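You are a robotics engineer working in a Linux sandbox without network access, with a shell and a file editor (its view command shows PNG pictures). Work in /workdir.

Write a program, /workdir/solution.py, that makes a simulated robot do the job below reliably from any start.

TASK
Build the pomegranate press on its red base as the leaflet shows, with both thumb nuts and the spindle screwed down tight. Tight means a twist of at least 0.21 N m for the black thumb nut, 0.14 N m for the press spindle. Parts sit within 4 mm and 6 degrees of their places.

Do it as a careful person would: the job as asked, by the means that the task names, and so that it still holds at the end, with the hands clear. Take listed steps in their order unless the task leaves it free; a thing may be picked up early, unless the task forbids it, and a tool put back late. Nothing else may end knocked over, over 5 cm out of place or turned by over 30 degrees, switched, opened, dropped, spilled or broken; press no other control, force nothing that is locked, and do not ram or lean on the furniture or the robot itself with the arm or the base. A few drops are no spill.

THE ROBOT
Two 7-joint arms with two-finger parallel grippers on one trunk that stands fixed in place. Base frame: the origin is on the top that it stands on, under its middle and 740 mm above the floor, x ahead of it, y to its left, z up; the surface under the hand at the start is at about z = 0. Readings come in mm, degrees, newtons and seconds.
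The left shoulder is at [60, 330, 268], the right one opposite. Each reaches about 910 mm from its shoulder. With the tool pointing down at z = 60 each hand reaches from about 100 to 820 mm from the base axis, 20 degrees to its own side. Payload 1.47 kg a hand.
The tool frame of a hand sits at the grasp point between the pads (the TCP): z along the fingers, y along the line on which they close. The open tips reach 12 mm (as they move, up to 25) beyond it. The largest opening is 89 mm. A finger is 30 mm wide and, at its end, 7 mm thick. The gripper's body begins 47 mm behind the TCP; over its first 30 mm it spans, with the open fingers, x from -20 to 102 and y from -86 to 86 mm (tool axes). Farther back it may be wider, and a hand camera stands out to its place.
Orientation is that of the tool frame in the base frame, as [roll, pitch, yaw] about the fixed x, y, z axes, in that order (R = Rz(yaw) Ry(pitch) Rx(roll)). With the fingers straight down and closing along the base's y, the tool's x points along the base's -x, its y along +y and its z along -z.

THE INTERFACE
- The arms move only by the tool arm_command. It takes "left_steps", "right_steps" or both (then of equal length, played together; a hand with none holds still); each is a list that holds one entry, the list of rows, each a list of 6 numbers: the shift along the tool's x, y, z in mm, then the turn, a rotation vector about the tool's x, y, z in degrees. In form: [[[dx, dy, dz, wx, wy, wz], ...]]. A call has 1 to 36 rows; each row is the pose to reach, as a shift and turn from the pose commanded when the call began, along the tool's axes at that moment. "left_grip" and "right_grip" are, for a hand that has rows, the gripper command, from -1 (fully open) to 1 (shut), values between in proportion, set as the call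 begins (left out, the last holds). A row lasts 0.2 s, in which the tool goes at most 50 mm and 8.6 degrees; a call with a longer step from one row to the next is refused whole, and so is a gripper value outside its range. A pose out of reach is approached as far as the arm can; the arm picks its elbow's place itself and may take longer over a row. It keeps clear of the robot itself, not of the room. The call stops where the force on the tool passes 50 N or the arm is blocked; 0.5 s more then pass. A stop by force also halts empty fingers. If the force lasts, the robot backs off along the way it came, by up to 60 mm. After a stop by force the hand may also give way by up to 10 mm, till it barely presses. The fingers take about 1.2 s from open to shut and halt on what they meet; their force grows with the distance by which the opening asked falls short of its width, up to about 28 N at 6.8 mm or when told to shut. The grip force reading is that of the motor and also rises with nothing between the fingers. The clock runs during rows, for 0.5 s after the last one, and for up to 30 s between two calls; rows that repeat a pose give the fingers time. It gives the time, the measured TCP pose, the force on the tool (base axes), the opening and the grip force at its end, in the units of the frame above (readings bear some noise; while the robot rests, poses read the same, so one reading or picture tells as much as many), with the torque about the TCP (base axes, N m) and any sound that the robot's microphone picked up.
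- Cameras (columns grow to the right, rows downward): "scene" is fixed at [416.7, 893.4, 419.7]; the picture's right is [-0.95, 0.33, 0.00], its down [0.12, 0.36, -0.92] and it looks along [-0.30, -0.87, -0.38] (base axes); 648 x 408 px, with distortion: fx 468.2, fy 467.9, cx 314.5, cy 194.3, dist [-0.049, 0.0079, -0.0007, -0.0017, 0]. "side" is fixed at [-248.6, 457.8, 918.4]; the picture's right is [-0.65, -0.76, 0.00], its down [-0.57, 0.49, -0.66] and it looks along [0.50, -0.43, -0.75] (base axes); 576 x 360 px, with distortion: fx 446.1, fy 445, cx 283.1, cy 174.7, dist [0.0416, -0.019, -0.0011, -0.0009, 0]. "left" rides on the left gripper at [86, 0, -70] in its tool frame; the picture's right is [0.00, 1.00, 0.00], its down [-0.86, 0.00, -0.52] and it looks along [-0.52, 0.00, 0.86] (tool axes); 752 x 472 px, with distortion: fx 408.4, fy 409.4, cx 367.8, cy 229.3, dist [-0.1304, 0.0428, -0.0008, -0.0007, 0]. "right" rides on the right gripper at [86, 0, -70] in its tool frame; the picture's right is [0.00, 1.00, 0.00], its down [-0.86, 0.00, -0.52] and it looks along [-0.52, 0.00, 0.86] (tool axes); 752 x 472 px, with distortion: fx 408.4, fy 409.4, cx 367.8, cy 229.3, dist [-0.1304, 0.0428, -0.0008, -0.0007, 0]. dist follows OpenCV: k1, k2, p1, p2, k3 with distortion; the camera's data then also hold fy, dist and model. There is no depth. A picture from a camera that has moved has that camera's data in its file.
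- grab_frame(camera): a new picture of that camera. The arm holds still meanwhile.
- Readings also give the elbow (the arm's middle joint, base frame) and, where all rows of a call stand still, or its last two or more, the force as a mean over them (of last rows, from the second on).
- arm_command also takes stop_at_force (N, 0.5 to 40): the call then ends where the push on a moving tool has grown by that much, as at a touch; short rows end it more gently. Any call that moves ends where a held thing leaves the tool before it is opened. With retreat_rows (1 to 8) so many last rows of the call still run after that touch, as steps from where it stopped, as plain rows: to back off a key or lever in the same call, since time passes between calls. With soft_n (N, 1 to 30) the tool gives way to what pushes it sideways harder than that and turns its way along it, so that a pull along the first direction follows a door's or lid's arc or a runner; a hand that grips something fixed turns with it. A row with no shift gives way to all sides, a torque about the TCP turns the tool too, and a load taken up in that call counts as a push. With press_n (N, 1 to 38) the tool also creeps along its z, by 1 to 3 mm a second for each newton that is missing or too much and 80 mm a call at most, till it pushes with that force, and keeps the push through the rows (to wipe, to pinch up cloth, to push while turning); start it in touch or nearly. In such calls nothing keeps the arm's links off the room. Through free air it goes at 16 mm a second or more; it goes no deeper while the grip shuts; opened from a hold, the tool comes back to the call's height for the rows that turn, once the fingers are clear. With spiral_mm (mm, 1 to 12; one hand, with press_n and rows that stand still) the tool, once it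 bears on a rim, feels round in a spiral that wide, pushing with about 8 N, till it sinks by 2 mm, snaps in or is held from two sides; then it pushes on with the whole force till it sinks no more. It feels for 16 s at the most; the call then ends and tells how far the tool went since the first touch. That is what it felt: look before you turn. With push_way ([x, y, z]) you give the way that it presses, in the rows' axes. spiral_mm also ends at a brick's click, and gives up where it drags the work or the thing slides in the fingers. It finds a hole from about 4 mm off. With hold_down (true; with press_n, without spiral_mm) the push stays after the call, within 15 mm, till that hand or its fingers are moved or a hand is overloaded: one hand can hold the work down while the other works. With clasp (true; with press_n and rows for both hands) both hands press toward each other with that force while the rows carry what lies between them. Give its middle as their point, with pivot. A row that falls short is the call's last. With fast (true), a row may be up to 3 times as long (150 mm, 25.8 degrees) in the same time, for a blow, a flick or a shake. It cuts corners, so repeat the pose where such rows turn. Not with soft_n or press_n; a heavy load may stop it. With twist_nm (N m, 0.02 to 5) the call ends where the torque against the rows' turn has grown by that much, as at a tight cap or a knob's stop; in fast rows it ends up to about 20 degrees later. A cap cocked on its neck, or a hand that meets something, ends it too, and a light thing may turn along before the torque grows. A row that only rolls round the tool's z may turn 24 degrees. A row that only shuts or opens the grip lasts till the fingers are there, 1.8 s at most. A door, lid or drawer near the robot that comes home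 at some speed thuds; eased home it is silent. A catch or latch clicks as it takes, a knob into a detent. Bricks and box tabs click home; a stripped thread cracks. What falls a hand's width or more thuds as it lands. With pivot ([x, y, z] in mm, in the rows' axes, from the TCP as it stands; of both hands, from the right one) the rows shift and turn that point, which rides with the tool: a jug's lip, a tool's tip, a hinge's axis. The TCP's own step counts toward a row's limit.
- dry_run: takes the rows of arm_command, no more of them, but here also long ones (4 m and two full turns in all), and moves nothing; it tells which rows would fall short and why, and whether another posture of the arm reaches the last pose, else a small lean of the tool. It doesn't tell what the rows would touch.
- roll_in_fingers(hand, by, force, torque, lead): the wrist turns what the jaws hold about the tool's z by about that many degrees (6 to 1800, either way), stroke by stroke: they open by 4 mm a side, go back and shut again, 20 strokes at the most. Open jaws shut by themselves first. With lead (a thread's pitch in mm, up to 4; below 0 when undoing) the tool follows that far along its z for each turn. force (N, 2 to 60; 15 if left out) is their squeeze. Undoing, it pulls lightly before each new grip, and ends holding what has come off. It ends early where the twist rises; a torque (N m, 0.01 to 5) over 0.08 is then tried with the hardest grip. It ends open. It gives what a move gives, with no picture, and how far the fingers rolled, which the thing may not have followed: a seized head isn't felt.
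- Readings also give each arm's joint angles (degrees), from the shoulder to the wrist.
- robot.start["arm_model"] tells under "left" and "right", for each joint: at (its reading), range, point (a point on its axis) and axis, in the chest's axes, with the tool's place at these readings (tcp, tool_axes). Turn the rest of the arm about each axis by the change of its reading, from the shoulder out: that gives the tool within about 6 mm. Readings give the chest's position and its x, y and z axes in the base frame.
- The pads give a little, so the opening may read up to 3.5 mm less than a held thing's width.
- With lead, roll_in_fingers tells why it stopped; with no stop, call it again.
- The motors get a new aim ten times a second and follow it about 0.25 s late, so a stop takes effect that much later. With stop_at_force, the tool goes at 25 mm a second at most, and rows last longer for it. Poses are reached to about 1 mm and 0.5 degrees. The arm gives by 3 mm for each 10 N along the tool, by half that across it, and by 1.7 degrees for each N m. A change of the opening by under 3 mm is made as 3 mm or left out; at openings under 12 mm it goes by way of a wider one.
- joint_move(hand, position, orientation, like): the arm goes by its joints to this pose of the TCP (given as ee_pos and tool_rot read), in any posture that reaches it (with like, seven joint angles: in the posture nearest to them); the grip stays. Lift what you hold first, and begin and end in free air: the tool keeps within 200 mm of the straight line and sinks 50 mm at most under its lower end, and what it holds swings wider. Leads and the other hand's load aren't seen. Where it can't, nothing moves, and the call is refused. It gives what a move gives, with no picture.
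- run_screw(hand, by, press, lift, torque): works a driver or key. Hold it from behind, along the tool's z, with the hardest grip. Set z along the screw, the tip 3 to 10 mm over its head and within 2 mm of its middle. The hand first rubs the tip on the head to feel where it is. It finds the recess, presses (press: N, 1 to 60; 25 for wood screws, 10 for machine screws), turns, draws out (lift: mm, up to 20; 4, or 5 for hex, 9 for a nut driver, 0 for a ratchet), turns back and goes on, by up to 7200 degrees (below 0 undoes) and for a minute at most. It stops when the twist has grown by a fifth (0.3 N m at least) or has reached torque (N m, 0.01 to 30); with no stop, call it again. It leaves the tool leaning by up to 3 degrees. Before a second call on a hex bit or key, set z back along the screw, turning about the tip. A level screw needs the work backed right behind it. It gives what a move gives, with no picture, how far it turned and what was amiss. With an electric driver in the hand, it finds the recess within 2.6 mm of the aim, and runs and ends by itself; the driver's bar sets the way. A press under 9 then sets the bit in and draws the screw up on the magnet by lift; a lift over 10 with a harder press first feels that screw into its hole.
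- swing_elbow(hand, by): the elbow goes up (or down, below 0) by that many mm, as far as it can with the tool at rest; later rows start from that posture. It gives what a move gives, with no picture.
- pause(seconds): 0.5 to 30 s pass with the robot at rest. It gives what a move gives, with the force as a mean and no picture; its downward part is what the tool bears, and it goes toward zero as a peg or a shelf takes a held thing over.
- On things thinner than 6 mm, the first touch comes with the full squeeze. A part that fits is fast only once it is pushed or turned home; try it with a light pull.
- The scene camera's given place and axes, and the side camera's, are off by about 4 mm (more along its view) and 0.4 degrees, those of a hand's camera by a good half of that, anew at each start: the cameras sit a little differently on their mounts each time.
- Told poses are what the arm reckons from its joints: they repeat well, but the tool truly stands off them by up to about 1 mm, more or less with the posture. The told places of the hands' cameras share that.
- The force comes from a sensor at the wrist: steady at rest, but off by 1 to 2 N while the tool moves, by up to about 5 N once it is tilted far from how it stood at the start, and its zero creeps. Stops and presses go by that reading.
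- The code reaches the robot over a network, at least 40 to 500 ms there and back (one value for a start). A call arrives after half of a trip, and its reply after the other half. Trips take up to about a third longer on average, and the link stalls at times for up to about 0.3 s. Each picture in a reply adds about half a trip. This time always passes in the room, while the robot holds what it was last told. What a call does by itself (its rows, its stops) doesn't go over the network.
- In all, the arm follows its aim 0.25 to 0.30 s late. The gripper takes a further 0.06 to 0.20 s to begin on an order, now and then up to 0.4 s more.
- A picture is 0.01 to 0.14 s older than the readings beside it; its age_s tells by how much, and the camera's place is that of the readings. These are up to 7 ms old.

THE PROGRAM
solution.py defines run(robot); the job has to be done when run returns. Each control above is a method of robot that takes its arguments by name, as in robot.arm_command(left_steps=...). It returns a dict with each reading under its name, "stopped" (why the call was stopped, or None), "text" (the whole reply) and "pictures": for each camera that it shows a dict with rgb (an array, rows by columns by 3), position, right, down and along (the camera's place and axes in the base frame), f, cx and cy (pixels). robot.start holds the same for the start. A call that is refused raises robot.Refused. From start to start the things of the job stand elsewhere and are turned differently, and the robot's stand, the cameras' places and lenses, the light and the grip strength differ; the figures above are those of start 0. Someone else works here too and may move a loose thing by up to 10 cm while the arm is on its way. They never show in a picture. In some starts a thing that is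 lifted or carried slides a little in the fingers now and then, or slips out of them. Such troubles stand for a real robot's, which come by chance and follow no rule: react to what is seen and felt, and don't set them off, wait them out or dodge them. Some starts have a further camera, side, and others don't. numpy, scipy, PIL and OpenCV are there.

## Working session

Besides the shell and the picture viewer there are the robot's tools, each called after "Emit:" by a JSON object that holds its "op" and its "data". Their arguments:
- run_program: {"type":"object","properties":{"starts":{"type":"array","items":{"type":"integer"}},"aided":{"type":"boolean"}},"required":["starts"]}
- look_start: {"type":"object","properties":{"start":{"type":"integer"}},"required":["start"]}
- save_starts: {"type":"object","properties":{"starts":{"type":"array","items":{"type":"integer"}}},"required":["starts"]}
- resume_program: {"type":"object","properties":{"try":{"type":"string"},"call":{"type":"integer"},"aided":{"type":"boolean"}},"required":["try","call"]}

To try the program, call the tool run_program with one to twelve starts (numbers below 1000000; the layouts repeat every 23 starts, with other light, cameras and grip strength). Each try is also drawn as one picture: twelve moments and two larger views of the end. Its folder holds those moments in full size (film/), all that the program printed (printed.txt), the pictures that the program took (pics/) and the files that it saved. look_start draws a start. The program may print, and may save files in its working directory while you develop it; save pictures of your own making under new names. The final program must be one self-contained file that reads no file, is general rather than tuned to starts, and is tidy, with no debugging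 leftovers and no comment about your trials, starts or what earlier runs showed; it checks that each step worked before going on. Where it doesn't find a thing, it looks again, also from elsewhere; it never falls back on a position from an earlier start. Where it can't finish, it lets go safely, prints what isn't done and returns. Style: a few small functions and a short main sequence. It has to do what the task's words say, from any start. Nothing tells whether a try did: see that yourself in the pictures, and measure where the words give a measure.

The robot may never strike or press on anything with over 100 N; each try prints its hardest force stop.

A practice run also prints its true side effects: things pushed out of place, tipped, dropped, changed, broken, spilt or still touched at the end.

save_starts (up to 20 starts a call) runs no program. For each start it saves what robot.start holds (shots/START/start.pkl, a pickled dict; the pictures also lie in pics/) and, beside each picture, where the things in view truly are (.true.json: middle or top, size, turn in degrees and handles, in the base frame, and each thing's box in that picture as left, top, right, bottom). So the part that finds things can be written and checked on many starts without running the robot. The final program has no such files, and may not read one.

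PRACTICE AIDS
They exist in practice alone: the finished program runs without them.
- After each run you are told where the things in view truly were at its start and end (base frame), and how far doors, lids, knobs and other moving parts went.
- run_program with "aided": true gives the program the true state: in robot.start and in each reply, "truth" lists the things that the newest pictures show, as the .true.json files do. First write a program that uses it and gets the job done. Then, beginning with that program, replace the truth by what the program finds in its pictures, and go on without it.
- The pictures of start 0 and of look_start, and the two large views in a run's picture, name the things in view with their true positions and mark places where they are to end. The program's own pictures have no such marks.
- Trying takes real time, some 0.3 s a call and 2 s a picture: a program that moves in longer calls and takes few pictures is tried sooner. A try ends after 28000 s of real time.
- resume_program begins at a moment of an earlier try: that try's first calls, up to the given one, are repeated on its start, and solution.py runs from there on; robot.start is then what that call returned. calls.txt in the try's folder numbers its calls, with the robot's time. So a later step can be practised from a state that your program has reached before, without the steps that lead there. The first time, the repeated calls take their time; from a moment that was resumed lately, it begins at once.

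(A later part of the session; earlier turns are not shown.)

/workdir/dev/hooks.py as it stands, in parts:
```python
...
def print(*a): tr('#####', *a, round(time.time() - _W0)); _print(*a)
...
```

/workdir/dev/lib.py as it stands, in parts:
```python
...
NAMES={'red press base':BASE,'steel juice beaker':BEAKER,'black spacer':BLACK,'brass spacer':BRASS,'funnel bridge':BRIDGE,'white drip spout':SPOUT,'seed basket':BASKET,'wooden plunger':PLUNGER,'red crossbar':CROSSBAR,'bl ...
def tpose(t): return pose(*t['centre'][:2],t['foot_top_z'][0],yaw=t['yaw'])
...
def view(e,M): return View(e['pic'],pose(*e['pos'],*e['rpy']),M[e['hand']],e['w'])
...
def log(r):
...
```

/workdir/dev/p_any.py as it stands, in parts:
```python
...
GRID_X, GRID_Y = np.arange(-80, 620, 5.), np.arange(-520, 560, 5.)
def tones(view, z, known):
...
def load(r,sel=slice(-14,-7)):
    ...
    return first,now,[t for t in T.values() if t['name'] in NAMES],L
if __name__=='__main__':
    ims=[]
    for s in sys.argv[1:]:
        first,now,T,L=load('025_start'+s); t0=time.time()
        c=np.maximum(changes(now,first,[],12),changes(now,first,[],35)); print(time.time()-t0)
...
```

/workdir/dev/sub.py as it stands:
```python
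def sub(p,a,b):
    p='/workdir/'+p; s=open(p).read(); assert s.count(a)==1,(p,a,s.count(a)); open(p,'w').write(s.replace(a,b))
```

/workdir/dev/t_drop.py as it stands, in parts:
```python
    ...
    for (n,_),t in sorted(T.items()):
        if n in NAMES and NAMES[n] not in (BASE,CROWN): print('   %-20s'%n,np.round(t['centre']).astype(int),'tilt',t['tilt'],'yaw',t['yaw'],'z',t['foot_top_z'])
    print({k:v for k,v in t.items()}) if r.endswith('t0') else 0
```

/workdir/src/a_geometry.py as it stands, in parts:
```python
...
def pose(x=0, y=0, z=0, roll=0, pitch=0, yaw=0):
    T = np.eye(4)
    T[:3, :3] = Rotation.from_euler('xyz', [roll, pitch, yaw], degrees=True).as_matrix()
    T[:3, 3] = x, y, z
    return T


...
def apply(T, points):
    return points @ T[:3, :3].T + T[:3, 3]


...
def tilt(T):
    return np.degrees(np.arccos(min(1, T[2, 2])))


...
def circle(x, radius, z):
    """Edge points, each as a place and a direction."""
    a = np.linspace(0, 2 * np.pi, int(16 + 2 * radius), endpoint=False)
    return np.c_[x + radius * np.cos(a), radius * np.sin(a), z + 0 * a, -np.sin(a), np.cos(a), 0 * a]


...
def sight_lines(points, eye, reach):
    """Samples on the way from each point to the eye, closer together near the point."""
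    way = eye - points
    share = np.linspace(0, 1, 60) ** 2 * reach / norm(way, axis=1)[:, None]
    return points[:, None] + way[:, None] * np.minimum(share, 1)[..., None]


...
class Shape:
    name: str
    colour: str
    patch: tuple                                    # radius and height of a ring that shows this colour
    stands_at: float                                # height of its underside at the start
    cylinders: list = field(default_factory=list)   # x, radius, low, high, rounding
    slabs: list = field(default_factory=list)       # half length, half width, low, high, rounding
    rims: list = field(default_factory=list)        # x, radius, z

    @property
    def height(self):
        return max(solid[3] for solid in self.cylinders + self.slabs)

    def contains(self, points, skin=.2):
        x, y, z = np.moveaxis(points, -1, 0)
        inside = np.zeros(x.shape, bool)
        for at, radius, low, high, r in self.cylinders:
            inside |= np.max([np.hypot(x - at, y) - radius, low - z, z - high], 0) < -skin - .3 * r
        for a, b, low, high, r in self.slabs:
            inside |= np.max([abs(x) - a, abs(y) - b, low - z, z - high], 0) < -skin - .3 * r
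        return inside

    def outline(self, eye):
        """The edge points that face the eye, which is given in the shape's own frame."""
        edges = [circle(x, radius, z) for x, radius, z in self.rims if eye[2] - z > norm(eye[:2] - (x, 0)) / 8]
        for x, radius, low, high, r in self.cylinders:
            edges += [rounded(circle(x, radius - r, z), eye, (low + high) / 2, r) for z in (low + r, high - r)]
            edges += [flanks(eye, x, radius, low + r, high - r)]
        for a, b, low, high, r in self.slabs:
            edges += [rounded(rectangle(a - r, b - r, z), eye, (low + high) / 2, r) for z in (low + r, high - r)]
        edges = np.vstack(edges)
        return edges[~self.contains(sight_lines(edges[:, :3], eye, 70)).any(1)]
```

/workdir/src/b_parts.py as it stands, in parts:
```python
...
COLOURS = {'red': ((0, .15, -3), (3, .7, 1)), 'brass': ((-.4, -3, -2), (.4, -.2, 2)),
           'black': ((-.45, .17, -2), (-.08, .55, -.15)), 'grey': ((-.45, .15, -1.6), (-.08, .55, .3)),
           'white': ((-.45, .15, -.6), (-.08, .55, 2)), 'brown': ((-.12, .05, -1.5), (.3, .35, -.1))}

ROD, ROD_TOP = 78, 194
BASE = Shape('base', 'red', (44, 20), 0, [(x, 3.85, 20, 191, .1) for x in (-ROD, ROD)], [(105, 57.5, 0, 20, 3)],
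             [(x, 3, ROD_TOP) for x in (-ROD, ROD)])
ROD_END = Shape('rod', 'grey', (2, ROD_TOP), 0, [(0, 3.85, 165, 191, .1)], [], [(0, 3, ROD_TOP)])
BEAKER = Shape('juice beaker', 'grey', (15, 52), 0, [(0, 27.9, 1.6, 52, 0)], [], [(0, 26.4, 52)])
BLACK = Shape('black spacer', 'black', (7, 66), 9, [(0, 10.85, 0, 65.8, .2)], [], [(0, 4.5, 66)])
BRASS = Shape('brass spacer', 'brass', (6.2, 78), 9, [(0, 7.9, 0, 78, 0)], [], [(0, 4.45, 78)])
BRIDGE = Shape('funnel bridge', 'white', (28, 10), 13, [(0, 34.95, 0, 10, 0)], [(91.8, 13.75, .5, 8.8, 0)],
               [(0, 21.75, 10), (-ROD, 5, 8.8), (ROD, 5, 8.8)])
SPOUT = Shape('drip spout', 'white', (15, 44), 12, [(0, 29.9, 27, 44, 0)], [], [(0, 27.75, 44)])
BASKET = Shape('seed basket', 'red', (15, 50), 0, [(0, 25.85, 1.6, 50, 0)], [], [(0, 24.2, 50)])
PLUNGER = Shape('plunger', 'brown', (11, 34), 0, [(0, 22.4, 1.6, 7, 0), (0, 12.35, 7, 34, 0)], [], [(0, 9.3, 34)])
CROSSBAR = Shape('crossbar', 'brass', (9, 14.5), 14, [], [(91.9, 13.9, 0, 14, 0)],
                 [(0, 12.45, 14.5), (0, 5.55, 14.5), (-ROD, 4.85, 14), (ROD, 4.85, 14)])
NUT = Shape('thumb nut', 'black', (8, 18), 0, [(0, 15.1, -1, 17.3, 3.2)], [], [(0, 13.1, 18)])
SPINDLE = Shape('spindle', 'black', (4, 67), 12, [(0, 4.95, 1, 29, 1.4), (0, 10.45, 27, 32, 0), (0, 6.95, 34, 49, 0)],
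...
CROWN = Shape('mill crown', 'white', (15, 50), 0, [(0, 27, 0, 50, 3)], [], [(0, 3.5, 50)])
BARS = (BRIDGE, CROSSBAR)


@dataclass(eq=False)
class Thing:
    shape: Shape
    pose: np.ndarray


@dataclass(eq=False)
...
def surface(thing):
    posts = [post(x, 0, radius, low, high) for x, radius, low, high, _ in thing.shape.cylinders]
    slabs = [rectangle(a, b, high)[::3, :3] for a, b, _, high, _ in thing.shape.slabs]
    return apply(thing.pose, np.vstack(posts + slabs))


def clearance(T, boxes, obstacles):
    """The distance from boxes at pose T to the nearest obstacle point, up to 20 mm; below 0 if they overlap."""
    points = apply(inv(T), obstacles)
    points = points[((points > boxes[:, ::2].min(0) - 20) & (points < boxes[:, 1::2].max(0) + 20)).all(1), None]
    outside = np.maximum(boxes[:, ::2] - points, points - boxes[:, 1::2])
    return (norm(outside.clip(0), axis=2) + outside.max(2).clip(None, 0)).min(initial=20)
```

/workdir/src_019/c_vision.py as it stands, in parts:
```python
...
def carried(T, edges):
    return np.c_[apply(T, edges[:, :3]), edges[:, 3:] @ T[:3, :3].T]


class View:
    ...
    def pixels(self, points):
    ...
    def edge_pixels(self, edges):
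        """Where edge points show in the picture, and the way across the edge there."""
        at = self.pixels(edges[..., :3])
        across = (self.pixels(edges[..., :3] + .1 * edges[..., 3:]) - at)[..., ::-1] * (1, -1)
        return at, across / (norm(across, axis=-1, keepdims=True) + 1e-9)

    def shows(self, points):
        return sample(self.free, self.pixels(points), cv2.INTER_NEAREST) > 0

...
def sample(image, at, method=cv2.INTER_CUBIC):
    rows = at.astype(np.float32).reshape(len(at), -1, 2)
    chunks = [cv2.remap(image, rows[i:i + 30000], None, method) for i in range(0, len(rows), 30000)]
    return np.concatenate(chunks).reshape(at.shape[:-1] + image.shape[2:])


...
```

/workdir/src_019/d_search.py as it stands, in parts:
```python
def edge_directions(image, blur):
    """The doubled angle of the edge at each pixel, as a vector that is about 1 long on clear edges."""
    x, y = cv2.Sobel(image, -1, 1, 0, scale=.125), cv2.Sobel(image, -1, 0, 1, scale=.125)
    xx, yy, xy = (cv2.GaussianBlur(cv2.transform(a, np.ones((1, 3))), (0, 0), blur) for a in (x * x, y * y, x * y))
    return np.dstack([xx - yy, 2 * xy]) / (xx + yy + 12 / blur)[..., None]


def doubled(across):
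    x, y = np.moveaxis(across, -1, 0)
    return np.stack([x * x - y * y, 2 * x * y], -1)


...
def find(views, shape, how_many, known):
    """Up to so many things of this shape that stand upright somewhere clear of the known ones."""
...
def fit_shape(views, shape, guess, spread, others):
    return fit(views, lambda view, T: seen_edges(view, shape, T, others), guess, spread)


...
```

View /workdir/tmp/a.png

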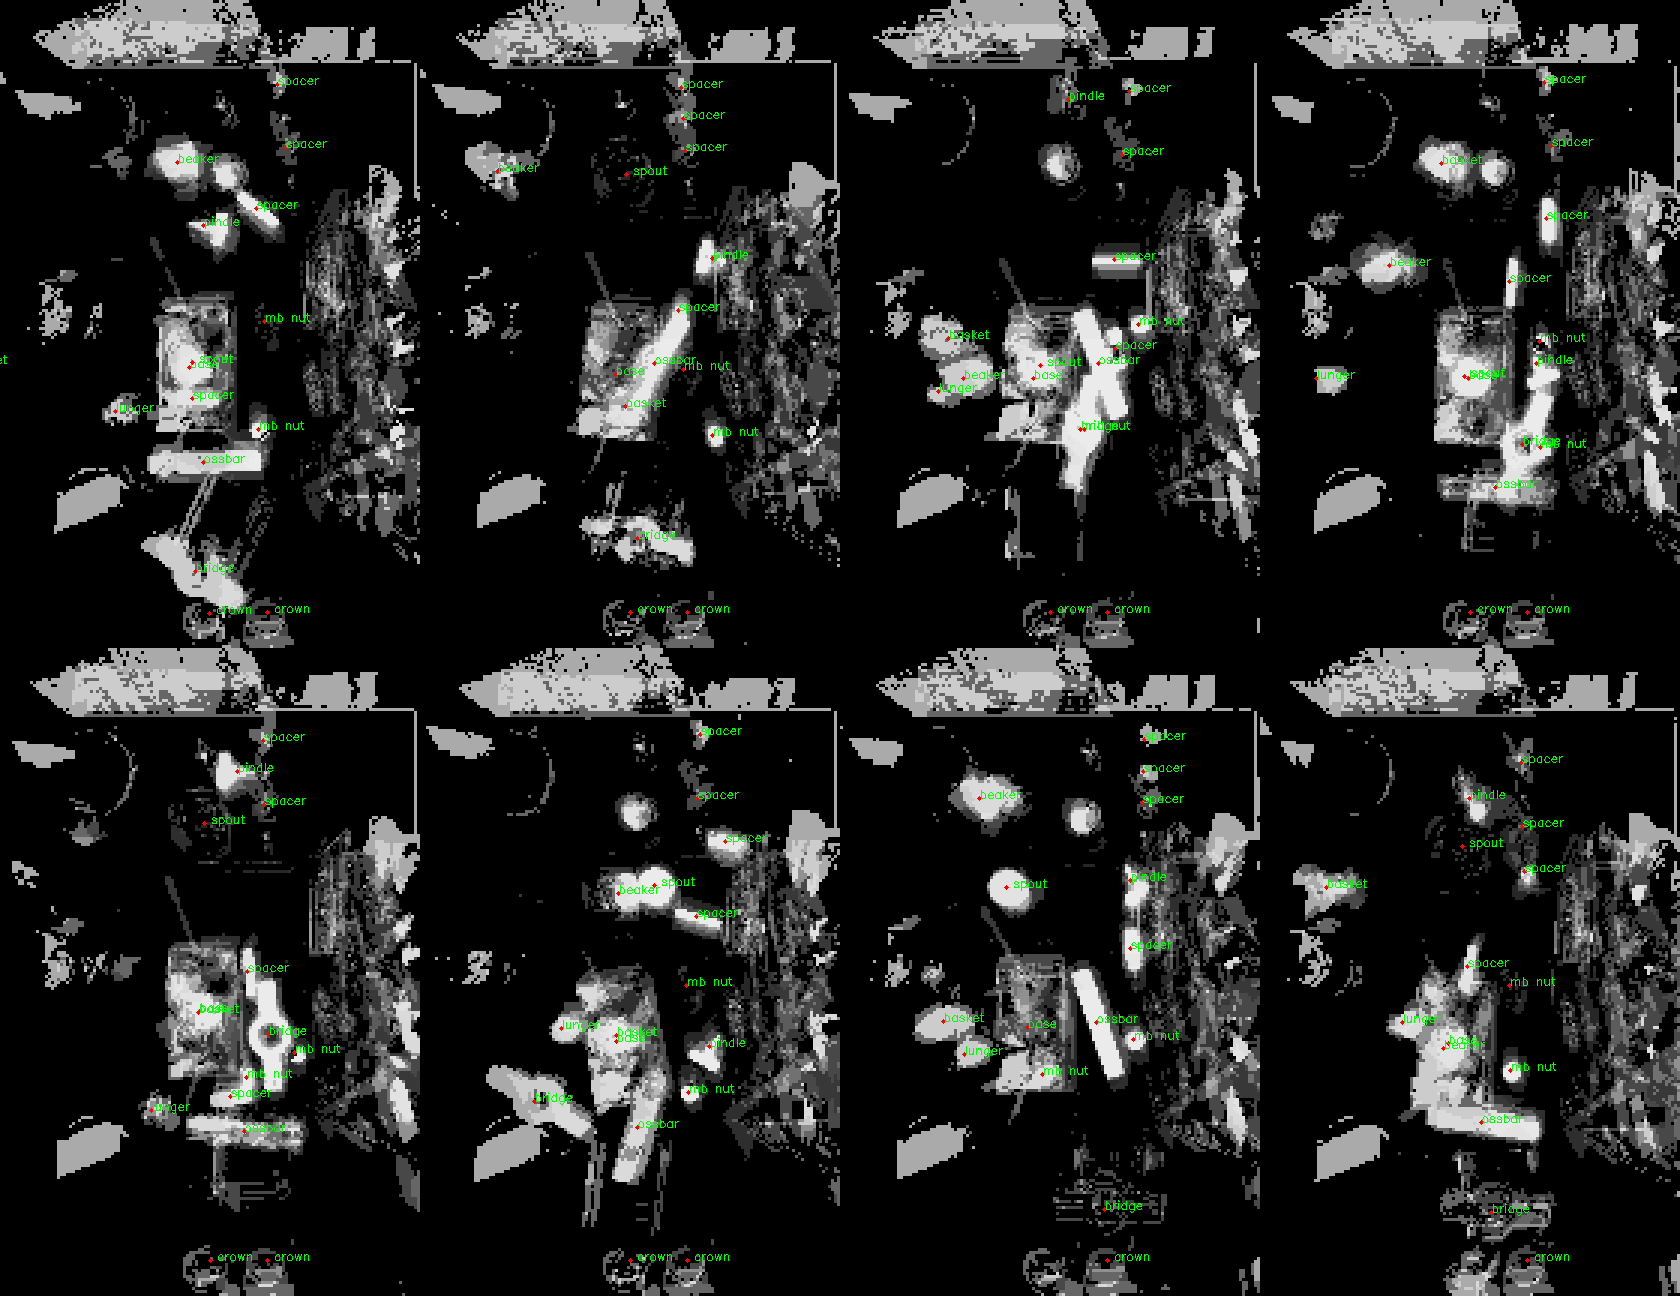

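```bash
cd /workdir/dev && cat > p_any2.py <<'EOF'
from p_any import *
from dataclasses import replace
COLOURS['steel']=((-.45,.12,-2),(-.05,.55,2))
BODY={BEAKER:'steel',BASKET:'steel',CROSSBAR:'red'}
SPOUT.cylinders[:]=[(0,29.9,27,44,0),(0,20.8,16,27,0),(0,5.5,0,16,0)]
def coloured(view,shape):
    tone = cv2.transform(cv2.log((view.image.clip(0) + 2) / view.wood), np.array([(1., -1, 0), (0, -1, 1), (0, 1, 0)]))
    return np.float32(cv2.inRange(tone, *COLOURS[BODY.get(shape,shape.colour)]) > 0)

def spots(views, earlier, shape, known, n=4):
    best=0
    for z in 12,35:
        grid=np.dstack(np.broadcast_arrays(GRID_X, GRID_Y[:, None], z))
        before = np.array([np.zeros(grid.shape)] + [tones(view, z, ()) for view in earlier])
        gaps = np.array([np.fmin.reduce(norm(before - tones(view, z, known), axis=3)) for view in views])
        col=np.array([sample(coloured(v,shape),v.pixels(grid),cv2.INTER_LINEAR) for v in views])
        m=((gaps > .13)*col).sum(0) / (np.isfinite(gaps).sum(0) + .5)
        best=np.maximum(best,cv2.GaussianBlur(m**2,(0,0),4 if shape in BARS else 2))
    out=[]
    for _ in range(n):
        r,c=np.unravel_index(best.argmax(),best.shape); out.append((GRID_X[c],GRID_Y[r],best[r,c]))
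        best[np.hypot(GRID_X-GRID_X[c],GRID_Y[:,None]-GRID_Y[r])<40]=0
    return out

def attitudes(shape):
    long = shape in BARS
    return [pose(pitch=tip, yaw=yaw) @ pose(z=-shape.height/2,yaw=spin) for tip in ((0, 12, 24, 90) if long else range(0, 181, 15))
            for spin in ((0, 45, 90, 135) if shape.slabs and tip else (0,)) for yaw in range(0, 360 if shape.slabs or tip%180 else 1, 6 if long else 15)]

def search(views,shape,x,y,known):
    here=np.array([x,y,20.]); ring=here+[(0,0,0),(25,0,0),(-25,0,0),(0,25,0),(0,-25,0)]
    views=sorted(views,key=lambda v:norm(v.eye-here)-100*v.shows(ring).sum())[:3]
    views=[v for v in views if v.shows(here[None])[0]]
    if not views: return []
    R=30 if shape in BARS else 18
    shifts=np.mgrid[-R:R+1:3,-R:R+1:3,0:21:10].reshape(3,-1).T
    maps=[(np.dstack([edge_directions(v.image,2),coloured(v,shape)])*v.free[...,None],v.pixels(here+shifts)-v.pixels(here)) for v in views]
    res=[]
    for A in attitudes(shape):
        T=pose(x,y,-surface(Thing(shape,A))[:,2].min())@A; score=0
        for v,(m,off) in zip(views,maps):
            E=carried(T,shape.outline(apply(inv(T),v.eye))); E=E[::len(E)//50+1]
            at,across=v.edge_pixels(E)
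            inner=.75*at+.25*at.mean(0)
            score=score+(sample(m,at+off[:,None],cv2.INTER_NEAREST)[...,:2]*doubled(across)).sum(2).mean(1)*(.3+sample(m,inner+off[:,None],cv2.INTER_NEAREST)[...,2].mean(1))
        k=score.argmax(); res.append((score[k]/len(views),pose(*shifts[k])@T))
    res.sort(key=lambda r:-r[0]); out=[]
    for s,T in res[:6]:
        P,q=fit_shape(views,shape,T,(4,4,4,6,6,6 if shape.slabs else .01),known); out.append((q,s,P))
    return sorted(out,key=lambda r:-r[0])
if __name__=='__main__':
  for s in sys.argv[1].split(','):
    first,now,T,L=load('025_start'+s)
    base=find(first,BASE,1,[]); ups=[Thing(NAMES[t['name']],tpose(t)) for t in T if t['tilt']==0 and NAMES[t['name']] is not BASE]
    for t in T:
        sh=NAMES[t['name']]; c=np.array(t['centre'])
        if sh in(BASE,CROWN) or (t['tilt']==0 and abs(t['foot_top_z'][0]-sh.stands_at)<2) : continue
        if len(sys.argv)>2 and sys.argv[2] not in sh.name: continue
        known=[u for u in ups if norm(u.pose[:2,3]-c[:2])>3]
        t0=time.time(); S=spots(now,first,sh,known); d=[norm(np.array(p[:2])-c[:2]) for p in S]; k=int(np.argmin(d))
        R=search(now,sh,*S[k][:2],known+base)
        print(s,'%-13s'%sh.name,c.astype(int),'tilt',t['tilt'],'| spot',k,'d %.0f v %.2f'%(d[k],S[k][2]),'|',*['q %.2f s %.2f err %.1f tilt %.0f |'%(q,sc,norm(apply(P,np.array([0,0,sh.height/2]))-c),tilt(P)) for q,sc,P in R[:3]],'%.0fs'%(time.time()-t0),flush=True)
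EOF
(OMP_NUM_THREADS=1 python3 p_any2.py 0,2,4,6,8,11 > ../tmp/any1.txt 2>&1 &) ; OMP_NUM_THREADS=1 timeout 560 python3 p_any2.py 13,15,17,20,22 > ../tmp/any2.txt 2>&1; sleep 20; cat ../tmp/any1.txt ../tmp/any2.txt | sort -k2,3 | cut -c1-190
```

```text
0 black spacer  [240 144  30] tilt 90 | spot 1 d 5 v 0.42 | q 0.87 s 0.58 err 2.7 tilt 90 | q 0.87 s 0.52 err 2.7 tilt 89 | q 0.86 s 0.51 err 2.4 tilt 92 | 7s
13 black spacer  [304 228  10] tilt 90 | spot 0 d 11 v 0.44 | q 0.88 s 0.44 err 1.4 tilt 91 | q 0.88 s 0.45 err 1.4 tilt 91 | q 0.87 s 0.46 err 1.4 tilt 92 | 7s
15 black spacer  [ 106 -107   10] tilt 90 | spot 1 d 10 v 0.38 | q 0.88 s 0.44 err 0.7 tilt 90 | q 0.87 s 0.48 err 0.8 tilt 91 | q 0.87 s 0.46 err 0.9 tilt 89 | 8s
17 black spacer  [ 429 -197   17] tilt 101 | spot 1 d 11 v 0.35 | q 0.88 s 0.46 err 2.0 tilt 100 | q 0.87 s 0.59 err 2.0 tilt 100 | q 0.87 s 0.56 err 1.9 tilt 101 | 6s
2 black spacer  [351  -3  33] tilt 0 | spot 0 d 111 v 0.34 | q 0.49 s 0.42 err 100.9 tilt 134 | q 0.48 s 0.36 err 103.0 tilt 129 | q 0.44 s 0.42 err 102.7 tilt 148 | 7s
20 black spacer  [404 -19  10] tilt 90 | spot 0 d 4 v 0.53 | q 0.85 s 0.75 err 0.9 tilt 94 | q 0.84 s 0.73 err 1.1 tilt 91 | q 0.83 s 0.75 err 1.1 tilt 91 | 6s
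4 black spacer  [379  60  10] tilt 90 | spot 1 d 20 v 0.38 | q 0.78 s 0.67 err 0.9 tilt 90 | q 0.77 s 0.65 err 7.8 tilt 91 | q 0.77 s 0.60 err 0.7 tilt 98 | 7s
6 black spacer  [ 363 -110   10] tilt 90 | spot 0 d 5 v 0.42 | q 0.92 s 0.50 err 0.4 tilt 89 | q 0.92 s 0.68 err 0.4 tilt 90 | q 0.91 s 0.56 err 0.7 tilt 92 | 6s
8 black spacer  [ 322 -145   10] tilt 90 | spot 1 d 2 v 0.42 | q 0.90 s 0.53 err 1.4 tilt 90 | q 0.89 s 0.59 err 1.4 tilt 90 | q 0.88 s 0.53 err 1.4 tilt 91 | 4s
0 brass spacer  [ 347 -173   13] tilt 82 | spot 0 d 3 v 0.53 | q 0.58 s 0.50 err 9.8 tilt 86 | q 0.47 s 0.51 err 6.1 tilt 87 | q 0.41 s 0.46 err 13.7 tilt 89 | 8s
13 brass spacer  [333  19   7] tilt 90 | spot 0 d 4 v 0.46 | q 0.56 s 0.64 err 3.3 tilt 97 | q 0.54 s 0.63 err 3.3 tilt 83 | q 0.53 s 0.53 err 17.9 tilt 116 | 8s
15 brass spacer  [ 387 -115    7] tilt 90 | spot 0 d 14 v 0.48 | q 0.72 s 0.57 err 1.3 tilt 91 | q 0.61 s 0.60 err 1.5 tilt 90 | q 0.46 s 0.53 err 9.5 tilt 104 | 8s
17 brass spacer  [381 -72   7] tilt 90 | spot 0 d 4 v 0.46 | q 0.78 s 0.62 err 1.2 tilt 90 | q 0.77 s 0.46 err 0.8 tilt 92 | q 0.73 s 0.69 err 1.2 tilt 90 | 5s
22 brass spacer  [266  11  20] tilt 71 | spot 0 d 16 v 0.45 | q 0.77 s 0.49 err 1.2 tilt 109 | q 0.66 s 0.51 err 7.9 tilt 95 | q 0.65 s 0.49 err 5.0 tilt 81 | 4s
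4 brass spacer  [378 -87   7] tilt 90 | spot 0 d 12 v 0.44 | q 0.75 s 0.66 err 1.4 tilt 90 | q 0.73 s 0.61 err 1.5 tilt 90 | q 0.68 s 0.46 err 1.5 tilt 87 | 7s
6 brass spacer  [ 398 -129    7] tilt 90 | spot 0 d 2 v 0.48 | q 0.79 s 0.71 err 0.6 tilt 90 | q 0.79 s 0.68 err 0.6 tilt 90 | q 0.57 s 0.59 err 8.0 tilt 102 | 7s
8 crossbar      [254 159  37] tilt 98 | spot 0 d 20 v 0.32 | q 0.81 s 0.65 err 3.4 tilt 98 | q 0.80 s 0.68 err 3.4 tilt 98 | q 0.65 s 0.57 err 3.2 tilt 82 | 21s
0 crossbar      [259 250   7] tilt 0 | spot 1 d 44 v 0.26 | q 0.58 s 0.33 err 9.8 tilt 2 | q 0.57 s 0.38 err 18.9 tilt 2 | q 0.57 s 0.36 err 18.8 tilt 1 | 24s
17 crossbar      [283 279  20] tilt 9 | spot 3 d 35 v 0.25 | q 0.86 s 0.57 err 1.6 tilt 9 | q 0.85 s 0.60 err 1.7 tilt 9 | q 0.85 s 0.56 err 1.8 tilt 9 | 22s
22 crossbar      [289 271   7] tilt 0 | spot 1 d 52 v 0.37 | q 0.53 s 0.44 err 18.4 tilt 0 | q 0.53 s 0.46 err 18.5 tilt 0 | q 0.49 s 0.43 err 24.9 tilt 0 | 22s
2 crossbar      [310  85  45] tilt 24 | spot 0 d 45 v 0.33 | q 0.55 s 0.56 err 18.3 tilt 24 | q 0.54 s 0.51 err 23.8 tilt 24 | q 0.53 s 0.49 err 25.0 tilt 24 | 33s
20 crossbar      [347 104   7] tilt 0 | spot 3 d 11 v 0.25 | q 0.82 s 0.71 err 0.9 tilt 1 | q 0.82 s 0.67 err 0.9 tilt 1 | q 0.82 s 0.70 err 0.9 tilt 1 | 30s
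4 crossbar      [351  85  12] tilt 22 | spot 3 d 10 v 0.25 | q 0.87 s 0.68 err 2.3 tilt 20 | q 0.87 s 0.69 err 2.4 tilt 20 | q 0.87 s 0.72 err 2.4 tilt 20 | 31s
0 drip spout    [241  84  39] tilt 49 | spot 1 d 17 v 0.66 | q 0.73 s 0.65 err 1.7 tilt 48 | q 0.73 s 0.70 err 1.7 tilt 48 | q 0.41 s 0.64 err 7.0 tilt 25 | 13s
17 drip spout    [ 311 -125   22] tilt 180 | spot 0 d 1 v 0.81 | q 0.72 s 0.97 err 1.6 tilt 180 | q 0.58 s 0.89 err 19.8 tilt 16 | q 0.58 s 0.90 err 18.2 tilt 18 | 13s
20 drip spout    [ 198 -121   22] tilt 180 | spot 0 d 3 v 0.76 | q 0.64 s 0.92 err 1.5 tilt 178 | q 0.49 s 0.90 err 19.4 tilt 19 | q 0.46 s 0.90 err 19.2 tilt 19 | 12s
4 drip spout    [254  89  41] tilt 53 | spot 1 d 15 v 0.72 | q 0.72 s 0.79 err 0.7 tilt 53 | q 0.72 s 0.96 err 0.7 tilt 53 | q 0.72 s 0.78 err 0.7 tilt 53 | 13s
6 drip spout    [308 -87  48] tilt 0 | spot 1 d 139 v 0.66 | q 0.28 s 0.42 err 160.1 tilt 56 | q 0.26 s 0.41 err 160.6 tilt 57 | q 0.25 s 0.39 err 160.4 tilt 57 | 8s
8 drip spout    [251  90  39] tilt 47 | spot 0 d 12 v 0.76 | q 0.68 s 0.78 err 1.3 tilt 47 | q 0.68 s 0.87 err 1.6 tilt 47 | q 0.39 s 0.72 err 12.2 tilt 23 | 8s
0 funnel bridge [246 433  13] tilt 175 | spot 2 d 43 v 0.34 | q 0.83 s 0.80 err 1.6 tilt 5 | q 0.83 s 0.72 err 1.6 tilt 6 | q 0.83 s 0.72 err 1.6 tilt 5 | 29s
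13 funnel bridge [367 124   5] tilt 180 | spot 2 d 4 v 0.35 | q 0.89 s 0.89 err 1.2 tilt 2 | q 0.89 s 0.85 err 1.2 tilt 2 | q 0.89 s 0.91 err 1.2 tilt 1 | 44s
17 funnel bridge [110 235   5] tilt 0 | spot 2 d 32 v 0.30 | q 0.87 s 0.94 err 0.7 tilt 0 | q 0.86 s 0.94 err 0.8 tilt 0 | q 0.86 s 0.93 err 2.3 tilt 1 | 14s
4 funnel bridge [320 196  17] tilt 20 | spot 3 d 12 v 0.31 | q 0.79 s 0.70 err 1.8 tilt 19 | q 0.79 s 0.76 err 1.8 tilt 19 | q 0.79 s 0.72 err 1.7 tilt 20 | 40s
6 funnel bridge [289  94  34] tilt 173 | spot 2 d 14 v 0.31 | q 0.68 s 0.79 err 3.0 tilt 7 | q 0.68 s 0.76 err 3.0 tilt 7 | q 0.68 s 0.79 err 3.0 tilt 6 | 36s
0 juice beaker  [ 216 -250   27] tilt 90 | spot 0 d 6 v 0.69 | q 0.70 s 0.44 err 1.9 tilt 90 | q 0.36 s 0.45 err 10.1 tilt 33 | q 0.36 s 0.50 err 9.5 tilt 33 | 8s
13 juice beaker  [-281 -262 -712] tilt 90 | spot 1 d 731 v 0.71 | q 0.41 s 0.29 err 1045.1 tilt 96 | q 0.41 s 0.29 err 1047.6 tilt 96 | q 0.40 s 0.30 err 1023.1 tilt 80 | 9s
15 juice beaker  [241  68  50] tilt 10 | spot 1 d 158 v 0.52 | q 0.28 s 0.19 err 150.7 tilt 163 | q 0.27 s 0.16 err 145.8 tilt 173 | q 0.26 s 0.17 err 148.6 tilt 164 | 9s
17 juice beaker  [ 251 -111   28] tilt 90 | spot 1 d 4 v 0.61 | q 0.72 s 0.50 err 1.3 tilt 91 | q 0.69 s 0.52 err 1.5 tilt 87 | q 0.37 s 0.41 err 7.4 tilt 47 | 8s
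20 juice beaker  [ 153 -270   28] tilt 90 | spot 2 d 3 v 0.60 | q 0.72 s 0.44 err 1.8 tilt 92 | q 0.71 s 0.37 err 1.8 tilt 92 | q 0.69 s 0.33 err 1.9 tilt 87 | 8s
22 juice beaker  [226 148  52] tilt 17 | spot 0 d 11 v 0.55 | q 0.69 s 0.68 err 1.0 tilt 17 | q 0.69 s 0.68 err 4.7 tilt 164 | q 0.68 s 0.72 err 4.8 tilt 164 | 5s
4 juice beaker  [126 110  27] tilt 90 | spot 0 d 115 v 0.74 | q 0.44 s 0.71 err 120.3 tilt 23 | q 0.42 s 0.72 err 124.4 tilt 169 | q 0.42 s 0.72 err 124.1 tilt 170 | 7s
2 plunger       [-405   -9 -722] tilt 110 | spot 2 d 549 v 0.20 | 1s
22 plunger       [158 104  26] tilt 37 | spot 3 d 138 v 0.16 | q 0.49 s 0.20 err 158.9 tilt 103 | q 0.48 s 0.22 err 158.7 tilt 103 | q 0.29 s 0.20 err 151.8 tilt 152 | 6s
6 plunger       [223  65  42] tilt 15 | spot 2 d 10 v 0.20 | q 0.65 s 0.53 err 21.5 tilt 172 | q 0.63 s 0.51 err 18.0 tilt 168 | q 0.63 s 0.52 err 19.4 tilt 179 | 6s
0 seed basket   [-138   85   25] tilt 180 | spot 1 d 368 v 0.68 | q 0.39 s 0.67 err 369.2 tilt 165 | q 0.36 s 0.63 err 367.3 tilt 11 | q 0.36 s 0.62 err 366.4 tilt 167 | 8s
13 seed basket   [251  87  45] tilt 0 | spot 1 d 114 v 0.71 | q 0.40 s 0.29 err 100.8 tilt 80 | q 0.40 s 0.31 err 100.8 tilt 80 | q 0.38 s 0.29 err 122.8 tilt 96 | 9s
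17 seed basket   [247 126  50] tilt 13 | spot 2 d 152 v 0.60 | q 0.35 s 0.23 err 150.0 tilt 73 | q 0.35 s 0.24 err 147.4 tilt 76 | q 0.32 s 0.24 err 138.1 tilt 66 | 8s
2 seed basket   [262 157  47] tilt 93 | spot 1 d 156 v 0.40 | q 0.30 s 0.16 err 155.1 tilt 56 | q 0.29 s 0.16 err 140.3 tilt 102 | q 0.28 s 0.16 err 156.8 tilt 91 | 8s
20 seed basket   [ 92 103  26] tilt 90 | spot 1 d 7 v 0.60 | q 0.35 s 0.55 err 15.4 tilt 20 | q 0.34 s 0.50 err 16.6 tilt 15 | q 0.30 s 0.49 err 21.7 tilt 149 | 5s
0 spindle       [ 259 -144   10] tilt 94 | spot 0 d 23 v 0.44 | q 0.43 s 0.30 err 32.8 tilt 14 | q 0.42 s 0.29 err 34.8 tilt 11 | q 0.41 s 0.31 err 34.6 tilt 11 | 39s
13 spindle       [ 315 -315   19] tilt 94 | spot 1 d 27 v 0.30 | q 0.44 s 0.38 err 31.9 tilt 60 | q 0.43 s 0.38 err 27.6 tilt 32 | q 0.42 s 0.34 err 28.3 tilt 12 | 42s
15 spindle       [ 336 -225   21] tilt 77 | spot 2 d 25 v 0.37 | q 0.34 s 0.36 err 26.6 tilt 31 | q 0.34 s 0.34 err 30.4 tilt 28 | q 0.33 s 0.34 err 30.6 tilt 18 | 42s
20 spindle       [ 404 -133   18] tilt 65 | spot 1 d 17 v 0.30 | q 0.28 s 0.23 err 7.6 tilt 68 | q 0.25 s 0.23 err 26.9 tilt 108 | q 0.24 s 0.23 err 4.4 tilt 67 | 27s
22 spindle       [ 269 -270   41] tilt 96 | spot 1 d 366 v 0.15 | q 0.43 s 0.68 err 377.5 tilt 42 | q 0.39 s 0.56 err 378.1 tilt 45 | q 0.39 s 0.56 err 378.1 tilt 147 | 10s
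17 spindle       [403 144  10] tilt 94 | spot 0 d 25 v 0.48 | q 0.43 s 0.36 err 28.8 tilt 47 | q 0.40 s 0.36 err 32.7 tilt 18 | q 0.37 s 0.36 err 32.9 tilt 168 | 40s
2 spindle       [408 -90  30] tilt 136 | spot 0 d 20 v 0.34 | q 0.37 s 0.40 err 25.9 tilt 19 | q 0.34 s 0.33 err 22.2 tilt 16 | q 0.32 s 0.35 err 23.1 tilt 29 | 41s
6 spindle       [412 160  17] tilt 66 | spot 1 d 20 v 0.38 | q 0.35 s 0.28 err 31.3 tilt 13 | q 0.33 s 0.32 err 30.9 tilt 18 | q 0.29 s 0.27 err 26.8 tilt 2 | 26s
13 thumb nut     [330 195  15] tilt 90 | spot 2 d 7 v 0.24 | q 0.86 s 0.52 err 1.0 tilt 92 | q 0.85 s 0.64 err 0.9 tilt 92 | q 0.85 s 0.53 err 0.9 tilt 92 | 7s
15 thumb nut     [323 202   9] tilt 180 | spot 0 d 4 v 0.46 | q 0.79 s 0.92 err 1.0 tilt 171 | q 0.72 s 0.93 err 0.4 tilt 5 | q 0.72 s 0.92 err 0.5 tilt 7 | 6s
2 thumb nut     [407 205  15] tilt 90 | spot 1 d 3 v 0.30 | q 0.82 s 0.67 err 0.5 tilt 91 | q 0.73 s 0.73 err 0.6 tilt 100 | q 0.67 s 0.72 err 0.8 tilt 109 | 6s
20 thumb nut     [258 191  29] tilt 0 | spot 1 d 2 v 0.42 | q 0.79 s 0.87 err 1.4 tilt 1 | q 0.79 s 0.87 err 1.3 tilt 1 | q 0.79 s 0.87 err 1.5 tilt 2 | 7s
4 thumb nut     [327 196  15] tilt 90 | spot 0 d 2 v 0.42 | q 0.59 s 0.73 err 2.5 tilt 111 | q 0.56 s 0.73 err 2.8 tilt 108 | q 0.55 s 0.71 err 2.8 tilt 109 | 6s
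6 thumb nut     [305 189  29] tilt 0 | spot 2 d 6 v 0.23 | q 0.49 s 0.41 err 3.7 tilt 98 | q 0.49 s 0.41 err 3.5 tilt 102 | q 0.49 s 0.48 err 3.9 tilt 87 | 4s
8 thumb nut     [358 129   9] tilt 180 | spot 2 d 7 v 0.30 | q 0.74 s 1.02 err 2.9 tilt 151 | q 0.70 s 1.02 err 2.8 tilt 7 | q 0.67 s 1.01 err 3.0 tilt 8 | 4s
```

```bash
cd /workdir/dev && cat > p_dims.py <<'EOF'
from p_any2 import *
def case(s,name,pick=lambda t:t['tilt']):
    first,now,T,L=load('025_start'+s,slice(-14,None)); t=max([t for t in T if name in t['name']],key=pick); sh=NAMES[t['name']]
    c=np.array(t['centre']); ring=c+[(0,0,0),(30,0,0),(-30,0,0),(0,30,0),(0,-30,0)]
    V=sorted([v for v in now if v.shows(ring).all()],key=lambda v:norm(v.eye-c))[:7]
    if t['tilt'] in(0,180): P=pose(*c,pitch=t['tilt'])@pose(z=-sh.height/2); P,q=fit_shape(V,sh,P,(3,3,.3,.01,.01,.01),[])
    else: q,_,P=search(V,sh,*c[:2],[])[0]; P,q=fit_shape(V,sh,P,(3,3,3,3,3,.01),[])
    return V,P
def scan(cases,rs,zs,vis=lambda eye,E:E):
    S=np.zeros((len(rs),len(zs)))
    for V,P in cases:
        for v in V:
            d=edge_directions(v.image,.7); eye=apply(inv(P),v.eye)
            for i,r in enumerate(rs):
                for j,z in enumerate(zs):
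                    E=vis(eye,circle(0,r,z))
                    if len(E)<5: continue
                    at,ac=v.edge_pixels(carried(P,E)); S[i,j]+=(sample(d,at)*doubled(ac)).sum(1).mean()
    return S/sum(len(V) for V,_ in cases)
def peaks(S,rs,zs,n=6):
    from scipy.ndimage import maximum_filter
    I=np.argwhere(S==maximum_filter(S,5)); I=sorted(I,key=lambda i:-S[tuple(i)])[:n]; print([(round(rs[i],2),round(zs[j],1),round(S[i,j],2)) for i,j in I])
C=[case('17','spout'),case('20','spout')]
rs,zs=np.arange(2,25,.4).tolist(),np.arange(-2,30,1.).tolist(); peaks(scan(C,rs,zs),rs,zs,8)
C=[case('8','beaker'),case('11','beaker')]
def thru(eye,E):
    p=E[:,:3]+(eye-E[:,:3])*((52-E[:,2])/(eye[2]-E[:,2]))[:,None]; return E[norm(p[:,:2],axis=1)<25.5]
rs,zs=np.arange(23,28,.25).tolist(),np.arange(-2,12,.7).tolist(); peaks(scan(C,rs,zs,thru),rs,zs,3)
C=[case('15','nut'),case('8','nut')]
rs,zs=np.arange(2,15,.25).tolist(),np.arange(-2,8,1.).tolist(); peaks(scan(C,rs,zs),rs,zs,4)
EOF
python3 p_dims.py; cat ../tmp/any1.txt | grep '^11' | cut -c1-190
```

```text
[(4.4, 0.0, np.float64(0.92)), (24.8, 17.0, np.float64(0.7)), (20.8, 15.0, np.float64(0.66)), (12.8, -2.0, np.float64(0.12)), (2.0, 29.0, np.float64(-0.03))]
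[(26.5, 0.1, np.float64(0.74)), (27.75, -1.3, np.float64(0.74))]
[(14.0, 0.0, np.float64(0.82)), (5.0, 1.0, np.float64(0.6)), (3.5, 7.0, np.float64(0.51))]
11 black spacer  [ 398 -156   10] tilt 90 | spot 1 d 9 v 0.45 | q 0.76 s 0.58 err 1.5 tilt 92 | q 0.75 s 0.54 err 1.4 tilt 90 | q 0.75 s 0.70 err 1.4 tilt 90 | 4s
11 brass spacer  [335 -51   7] tilt 90 | spot 1 d 16 v 0.45 | q 0.59 s 0.52 err 2.2 tilt 110 | q 0.57 s 0.52 err 1.9 tilt 74 | q 0.54 s 0.60 err 4.0 tilt 89 | 4s
11 funnel bridge [358 220  22] tilt 15 | spot 2 d 33 v 0.37 | q 0.86 s 0.86 err 0.7 tilt 14 | q 0.85 s 0.83 err 0.7 tilt 14 | q 0.85 s 0.75 err 0.7 tilt 14 | 34s
11 drip spout    [261 108  39] tilt 47 | spot 0 d 19 v 0.72 | q 0.55 s 1.08 err 14.6 tilt 8 | q 0.54 s 1.07 err 14.3 tilt 8 | q 0.54 s 1.05 err 14.3 tilt 9 | 8s
11 seed basket   [ 223 -247   26] tilt 90 | spot 2 d 4 v 0.67 | q 0.31 s 0.37 err 13.0 tilt 56 | q 0.29 s 0.36 err 11.6 tilt 47 | q 0.29 s 0.35 err 14.6 tilt 17 | 6s
11 plunger       [ 14 110  18] tilt 110 | spot 0 d 227 v 0.28 | q 0.70 s 0.30 err 243.0 tilt 80 | q 0.69 s 0.27 err 221.6 tilt 100 | q 0.67 s 0.53 err 225.5 tilt 100 | 3s
11 spindle       [380  86  10] tilt 94 | spot 0 d 25 v 0.47 | q 0.34 s 0.35 err 39.9 tilt 14 | q 0.32 s 0.38 err 42.6 tilt 32 | q 0.31 s 0.29 err 40.7 tilt 3 | 46s
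```

```bash
cd /workdir && rm -rf src_025 && cp -r src src_025 && ls src && cat dev/sub.py && grep -n "^def \|^class \|^# ---" src/c_vision.py src/d_search.py src/b_parts.py && cat > dev/e1.py <<'EOF'
from sub import sub
B='src/b_parts.py'
sub(B,"""    rims: list = field(default_factory=list)        # x, radius, z

    @property
    def height(self):
        return max(solid[3] for solid in self.cylinders + self.slabs)
""","""    rims: list = field(default_factory=list)        # x, radius, z
    bore: float = 0                                 # the inner radius of a cup whose floor can be seen
    sides: str = ''                                 # the colour of its sides, where that is another

    @property
    def height(self):
        return max(solid[3] for solid in self.cylinders + self.slabs)

    @property
    def flip(self):
        return pose(z=self.height, pitch=180)
""")
sub(B,"""        edges = [circle(x, radius, z) for x, radius, z in self.rims if eye[2] - z > norm(eye[:2] - (x, 0)) / 8]
""","""        edges = [circle(x, radius, z) for x, radius, z in self.rims
                 if (eye[2] - z if z else -eye[2]) > norm(eye[:2] - (x, 0)) / 8]
""")
sub(B,"""        return edges[~self.contains(sight_lines(edges[:, :3], eye, 70)).any(1)]
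""","""        edges = edges[~self.contains(sight_lines(edges[:, :3], eye, 70)).any(1)]
        if self.bore and eye[2] > self.height:
            floor = circle(0, self.bore, 1)
            at_mouth = floor[:, :2] + (eye[:2] - floor[:, :2]) * self.height / eye[2]
            edges = np.vstack([edges, floor[norm(at_mouth, axis=1) < self.bore - 1]])
        return edges
""")
sub(B,"""           'white': ((-.45, .15, -.6), (-.08, .55, 2)), 'brown': ((-.12, .05, -1.5), (.3, .35, -.1))}""",
"""           'white': ((-.45, .15, -.6), (-.08, .55, 2)), 'brown': ((-.12, .05, -1.5), (.3, .35, -.1)),
           'steel': ((-.45, .12, -2), (-.05, .55, 2))}""")
sub(B,"[(0, 27.9, 1.6, 52, 0)], [], [(0, 26.4, 52)])","[(0, 27.9, 1.6, 52, 0)], [], [(0, 26.4, 52)], 26.4, 'steel')")
sub(B,"""SPOUT = Shape('drip spout', 'white', (15, 44), 12, [(0, 29.9, 27, 44, 0)], [], [(0, 27.75, 44)])""",
"""SPOUT = Shape('drip spout', 'white', (15, 44), 12, [(0, 29.9, 27, 44, 0), (0, 20.8, 15, 27, 0), (0, 5.2, 0, 15, 0)], [],
              [(0, 27.75, 44), (0, 3.9, 0)])""")
sub(B,"[], [(0, 24.2, 50)])","[], [(0, 24.2, 50)], sides='steel')")
sub(B,"(-ROD, 4.85, 14), (ROD, 4.85, 14)])","(-ROD, 4.85, 14), (ROD, 4.85, 14)], sides='red')")
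sub(B,"[], [(0, 13.1, 18)])","[], [(0, 13.1, 18), (0, 4.7, 0)])")
sub(B,"BARS = (BRIDGE, CROSSBAR)\n","BARS = (BRIDGE, CROSSBAR)\nREVERSIBLE = (BLACK, BRASS, BRIDGE)\n")
sub(B,"""    shape: Shape
    pose: np.ndarray
""","""    shape: Shape
    pose: np.ndarray
    stray: bool = False             # whether it had to be searched for
""")
sub(B,"""def clearance(T, boxes, obstacles):""","""def lowest(shape, T):
    \"\"\"The height of a shape's lowest point.\"\"\"
    return min(apply(T, shape.outline(apply(inv(T), np.array([0, .1, -1e4])))[:, :3])[:, 2])


def clearance(T, boxes, obstacles):""")
EOF
PYTHONPATH=dev python3 dev/e1.py; sed -n 1,200p src/d_search.py | head -20; tail -5 src/c_vision.py
```

```text
a_geometry.py
b_parts.py
c_vision.py
d_search.py
e_arm.py
f_bench.py
g_job.py
def sub(p,a,b):
    p='/workdir/'+p; s=open(p).read(); assert s.count(a)==1,(p,a,s.count(a)); open(p,'w').write(s.replace(a,b))
src/c_vision.py:3:# ---------------------------------------------------------------- vision
src/c_vision.py:10:def carried(T, edges):
src/c_vision.py:14:class View:
src/c_vision.py:67:def sample(image, at, method=cv2.INTER_CUBIC):
src/c_vision.py:73:def seen_edges(view, shape, T, others=()):
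src/c_vision.py:84:def fit(views, edges_of, guess, spread, reaches=(8, 5, 3, 2, 1.5)):
src/c_vision.py:112:def camera_mount(picture, opening):
src/d_search.py:3:def edge_directions(image, blur):
src/d_search.py:10:def doubled(across):
src/d_search.py:15:def correlate(plane, edges, weights):
src/d_search.py:24:def map_from_above(views, shape):
src/d_search.py:38:def match_from_above(views, shape):
src/d_search.py:54:def find(views, shape, how_many, known):
src/d_search.py:71:def fit_shape(views, shape, guess, spread, others):
src/d_search.py:75:def fit_upright(views, shape, guess, others):
src/d_search.py:79:def fit_placed(views, shape, guess, others):
src/d_search.py:84:def fit_held(view, shape, guess, grip):
src/b_parts.py:30:class Thing:
src/b_parts.py:36:class Step:
src/b_parts.py:74:# ---------------------------------------------------------------- the gripper
src/b_parts.py:79:def fingertip(opening):
src/b_parts.py:84:def finger_boxes(opening):
src/b_parts.py:92:def finger_edges(opening):
src/b_parts.py:104:def pads(opening):
src/b_parts.py:109:def hand_boxes(opening):
src/b_parts.py:115:def post(x, y, radius, low, high):
src/b_parts.py:121:def surface(thing):
src/b_parts.py:127:def clearance(T, boxes, obstacles):


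def edge_directions(image, blur):
    """The doubled angle of the edge at each pixel, as a vector that is about 1 long on clear edges."""
    x, y = cv2.Sobel(image, -1, 1, 0, scale=.125), cv2.Sobel(image, -1, 0, 1, scale=.125)
    xx, yy, xy = (cv2.GaussianBlur(cv2.transform(a, np.ones((1, 3))), (0, 0), blur) for a in (x * x, y * y, x * y))
    return np.dstack([xx - yy, 2 * xy]) / (xx + yy + 12 / blur)[..., None]


def doubled(across):
    x, y = np.moveaxis(across, -1, 0)
    return np.stack([x * x - y * y, 2 * x * y], -1)


def correlate(plane, edges, weights):
    """The weighted mean of a map over the given edge points, for every place that they can be shifted to."""
    cells = np.round(edges[:, 1::-1] / CELL).astype(int)
    half = abs(cells).max()
    kernel = np.zeros((2 * half + 1,) * 2)
    np.add.at(kernel, tuple((cells + half).T), weights / len(edges))
    """The camera's true place on the hand, from where the open fingers show."""
    view = View(picture, np.eye(4), CAMERA, 0)
    edges = carried(inv(CAMERA), finger_edges(opening))
    T, _ = fit([view], lambda *_: edges, CAMERA, (3, 3, 3, .3, .3, .3), (25, 20, 12, 8, 4, 2, 2))
    return CAMERA @ inv(T) @ CAMERATraceback (most recent call last):
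  File "/workdir/dev/e1.py", line 3, in <module>
    sub(B,"""    rims: list = field(default_factory=list)        # x, radius, z
    ~~~^^^^^^^^^^^^^^^^^^^^^^^^^^^^^^^^^^^^^^^^^^^^^^^^^^^^^^^^^^^^^^^^^^^^^^^^
    
    
    ...<13 lines>...
            return pose(z=self.height, pitch=180)
            ^^^^^^^^^^^^^^^^^^^^^^^^^^^^^^^^^^^^^
    """)
    ^^^^
  File "/workdir/dev/sub.py", line 2, in sub
    p='/workdir/'+p; s=open(p).read(); assert s.count(a)==1,(p,a,s.count(a)); open(p,'w').write(s.replace(a,b))
                                              ^^^^^^^^^^^^^
AssertionError: ('/workdir/src/b_parts.py', '    rims: list = field(default_factory=list)        # x, radius, z\n\n    @property\n    def height(self):\n        return max(solid[3] for solid in self.cylinders + self.slabs)\n', 0)
```

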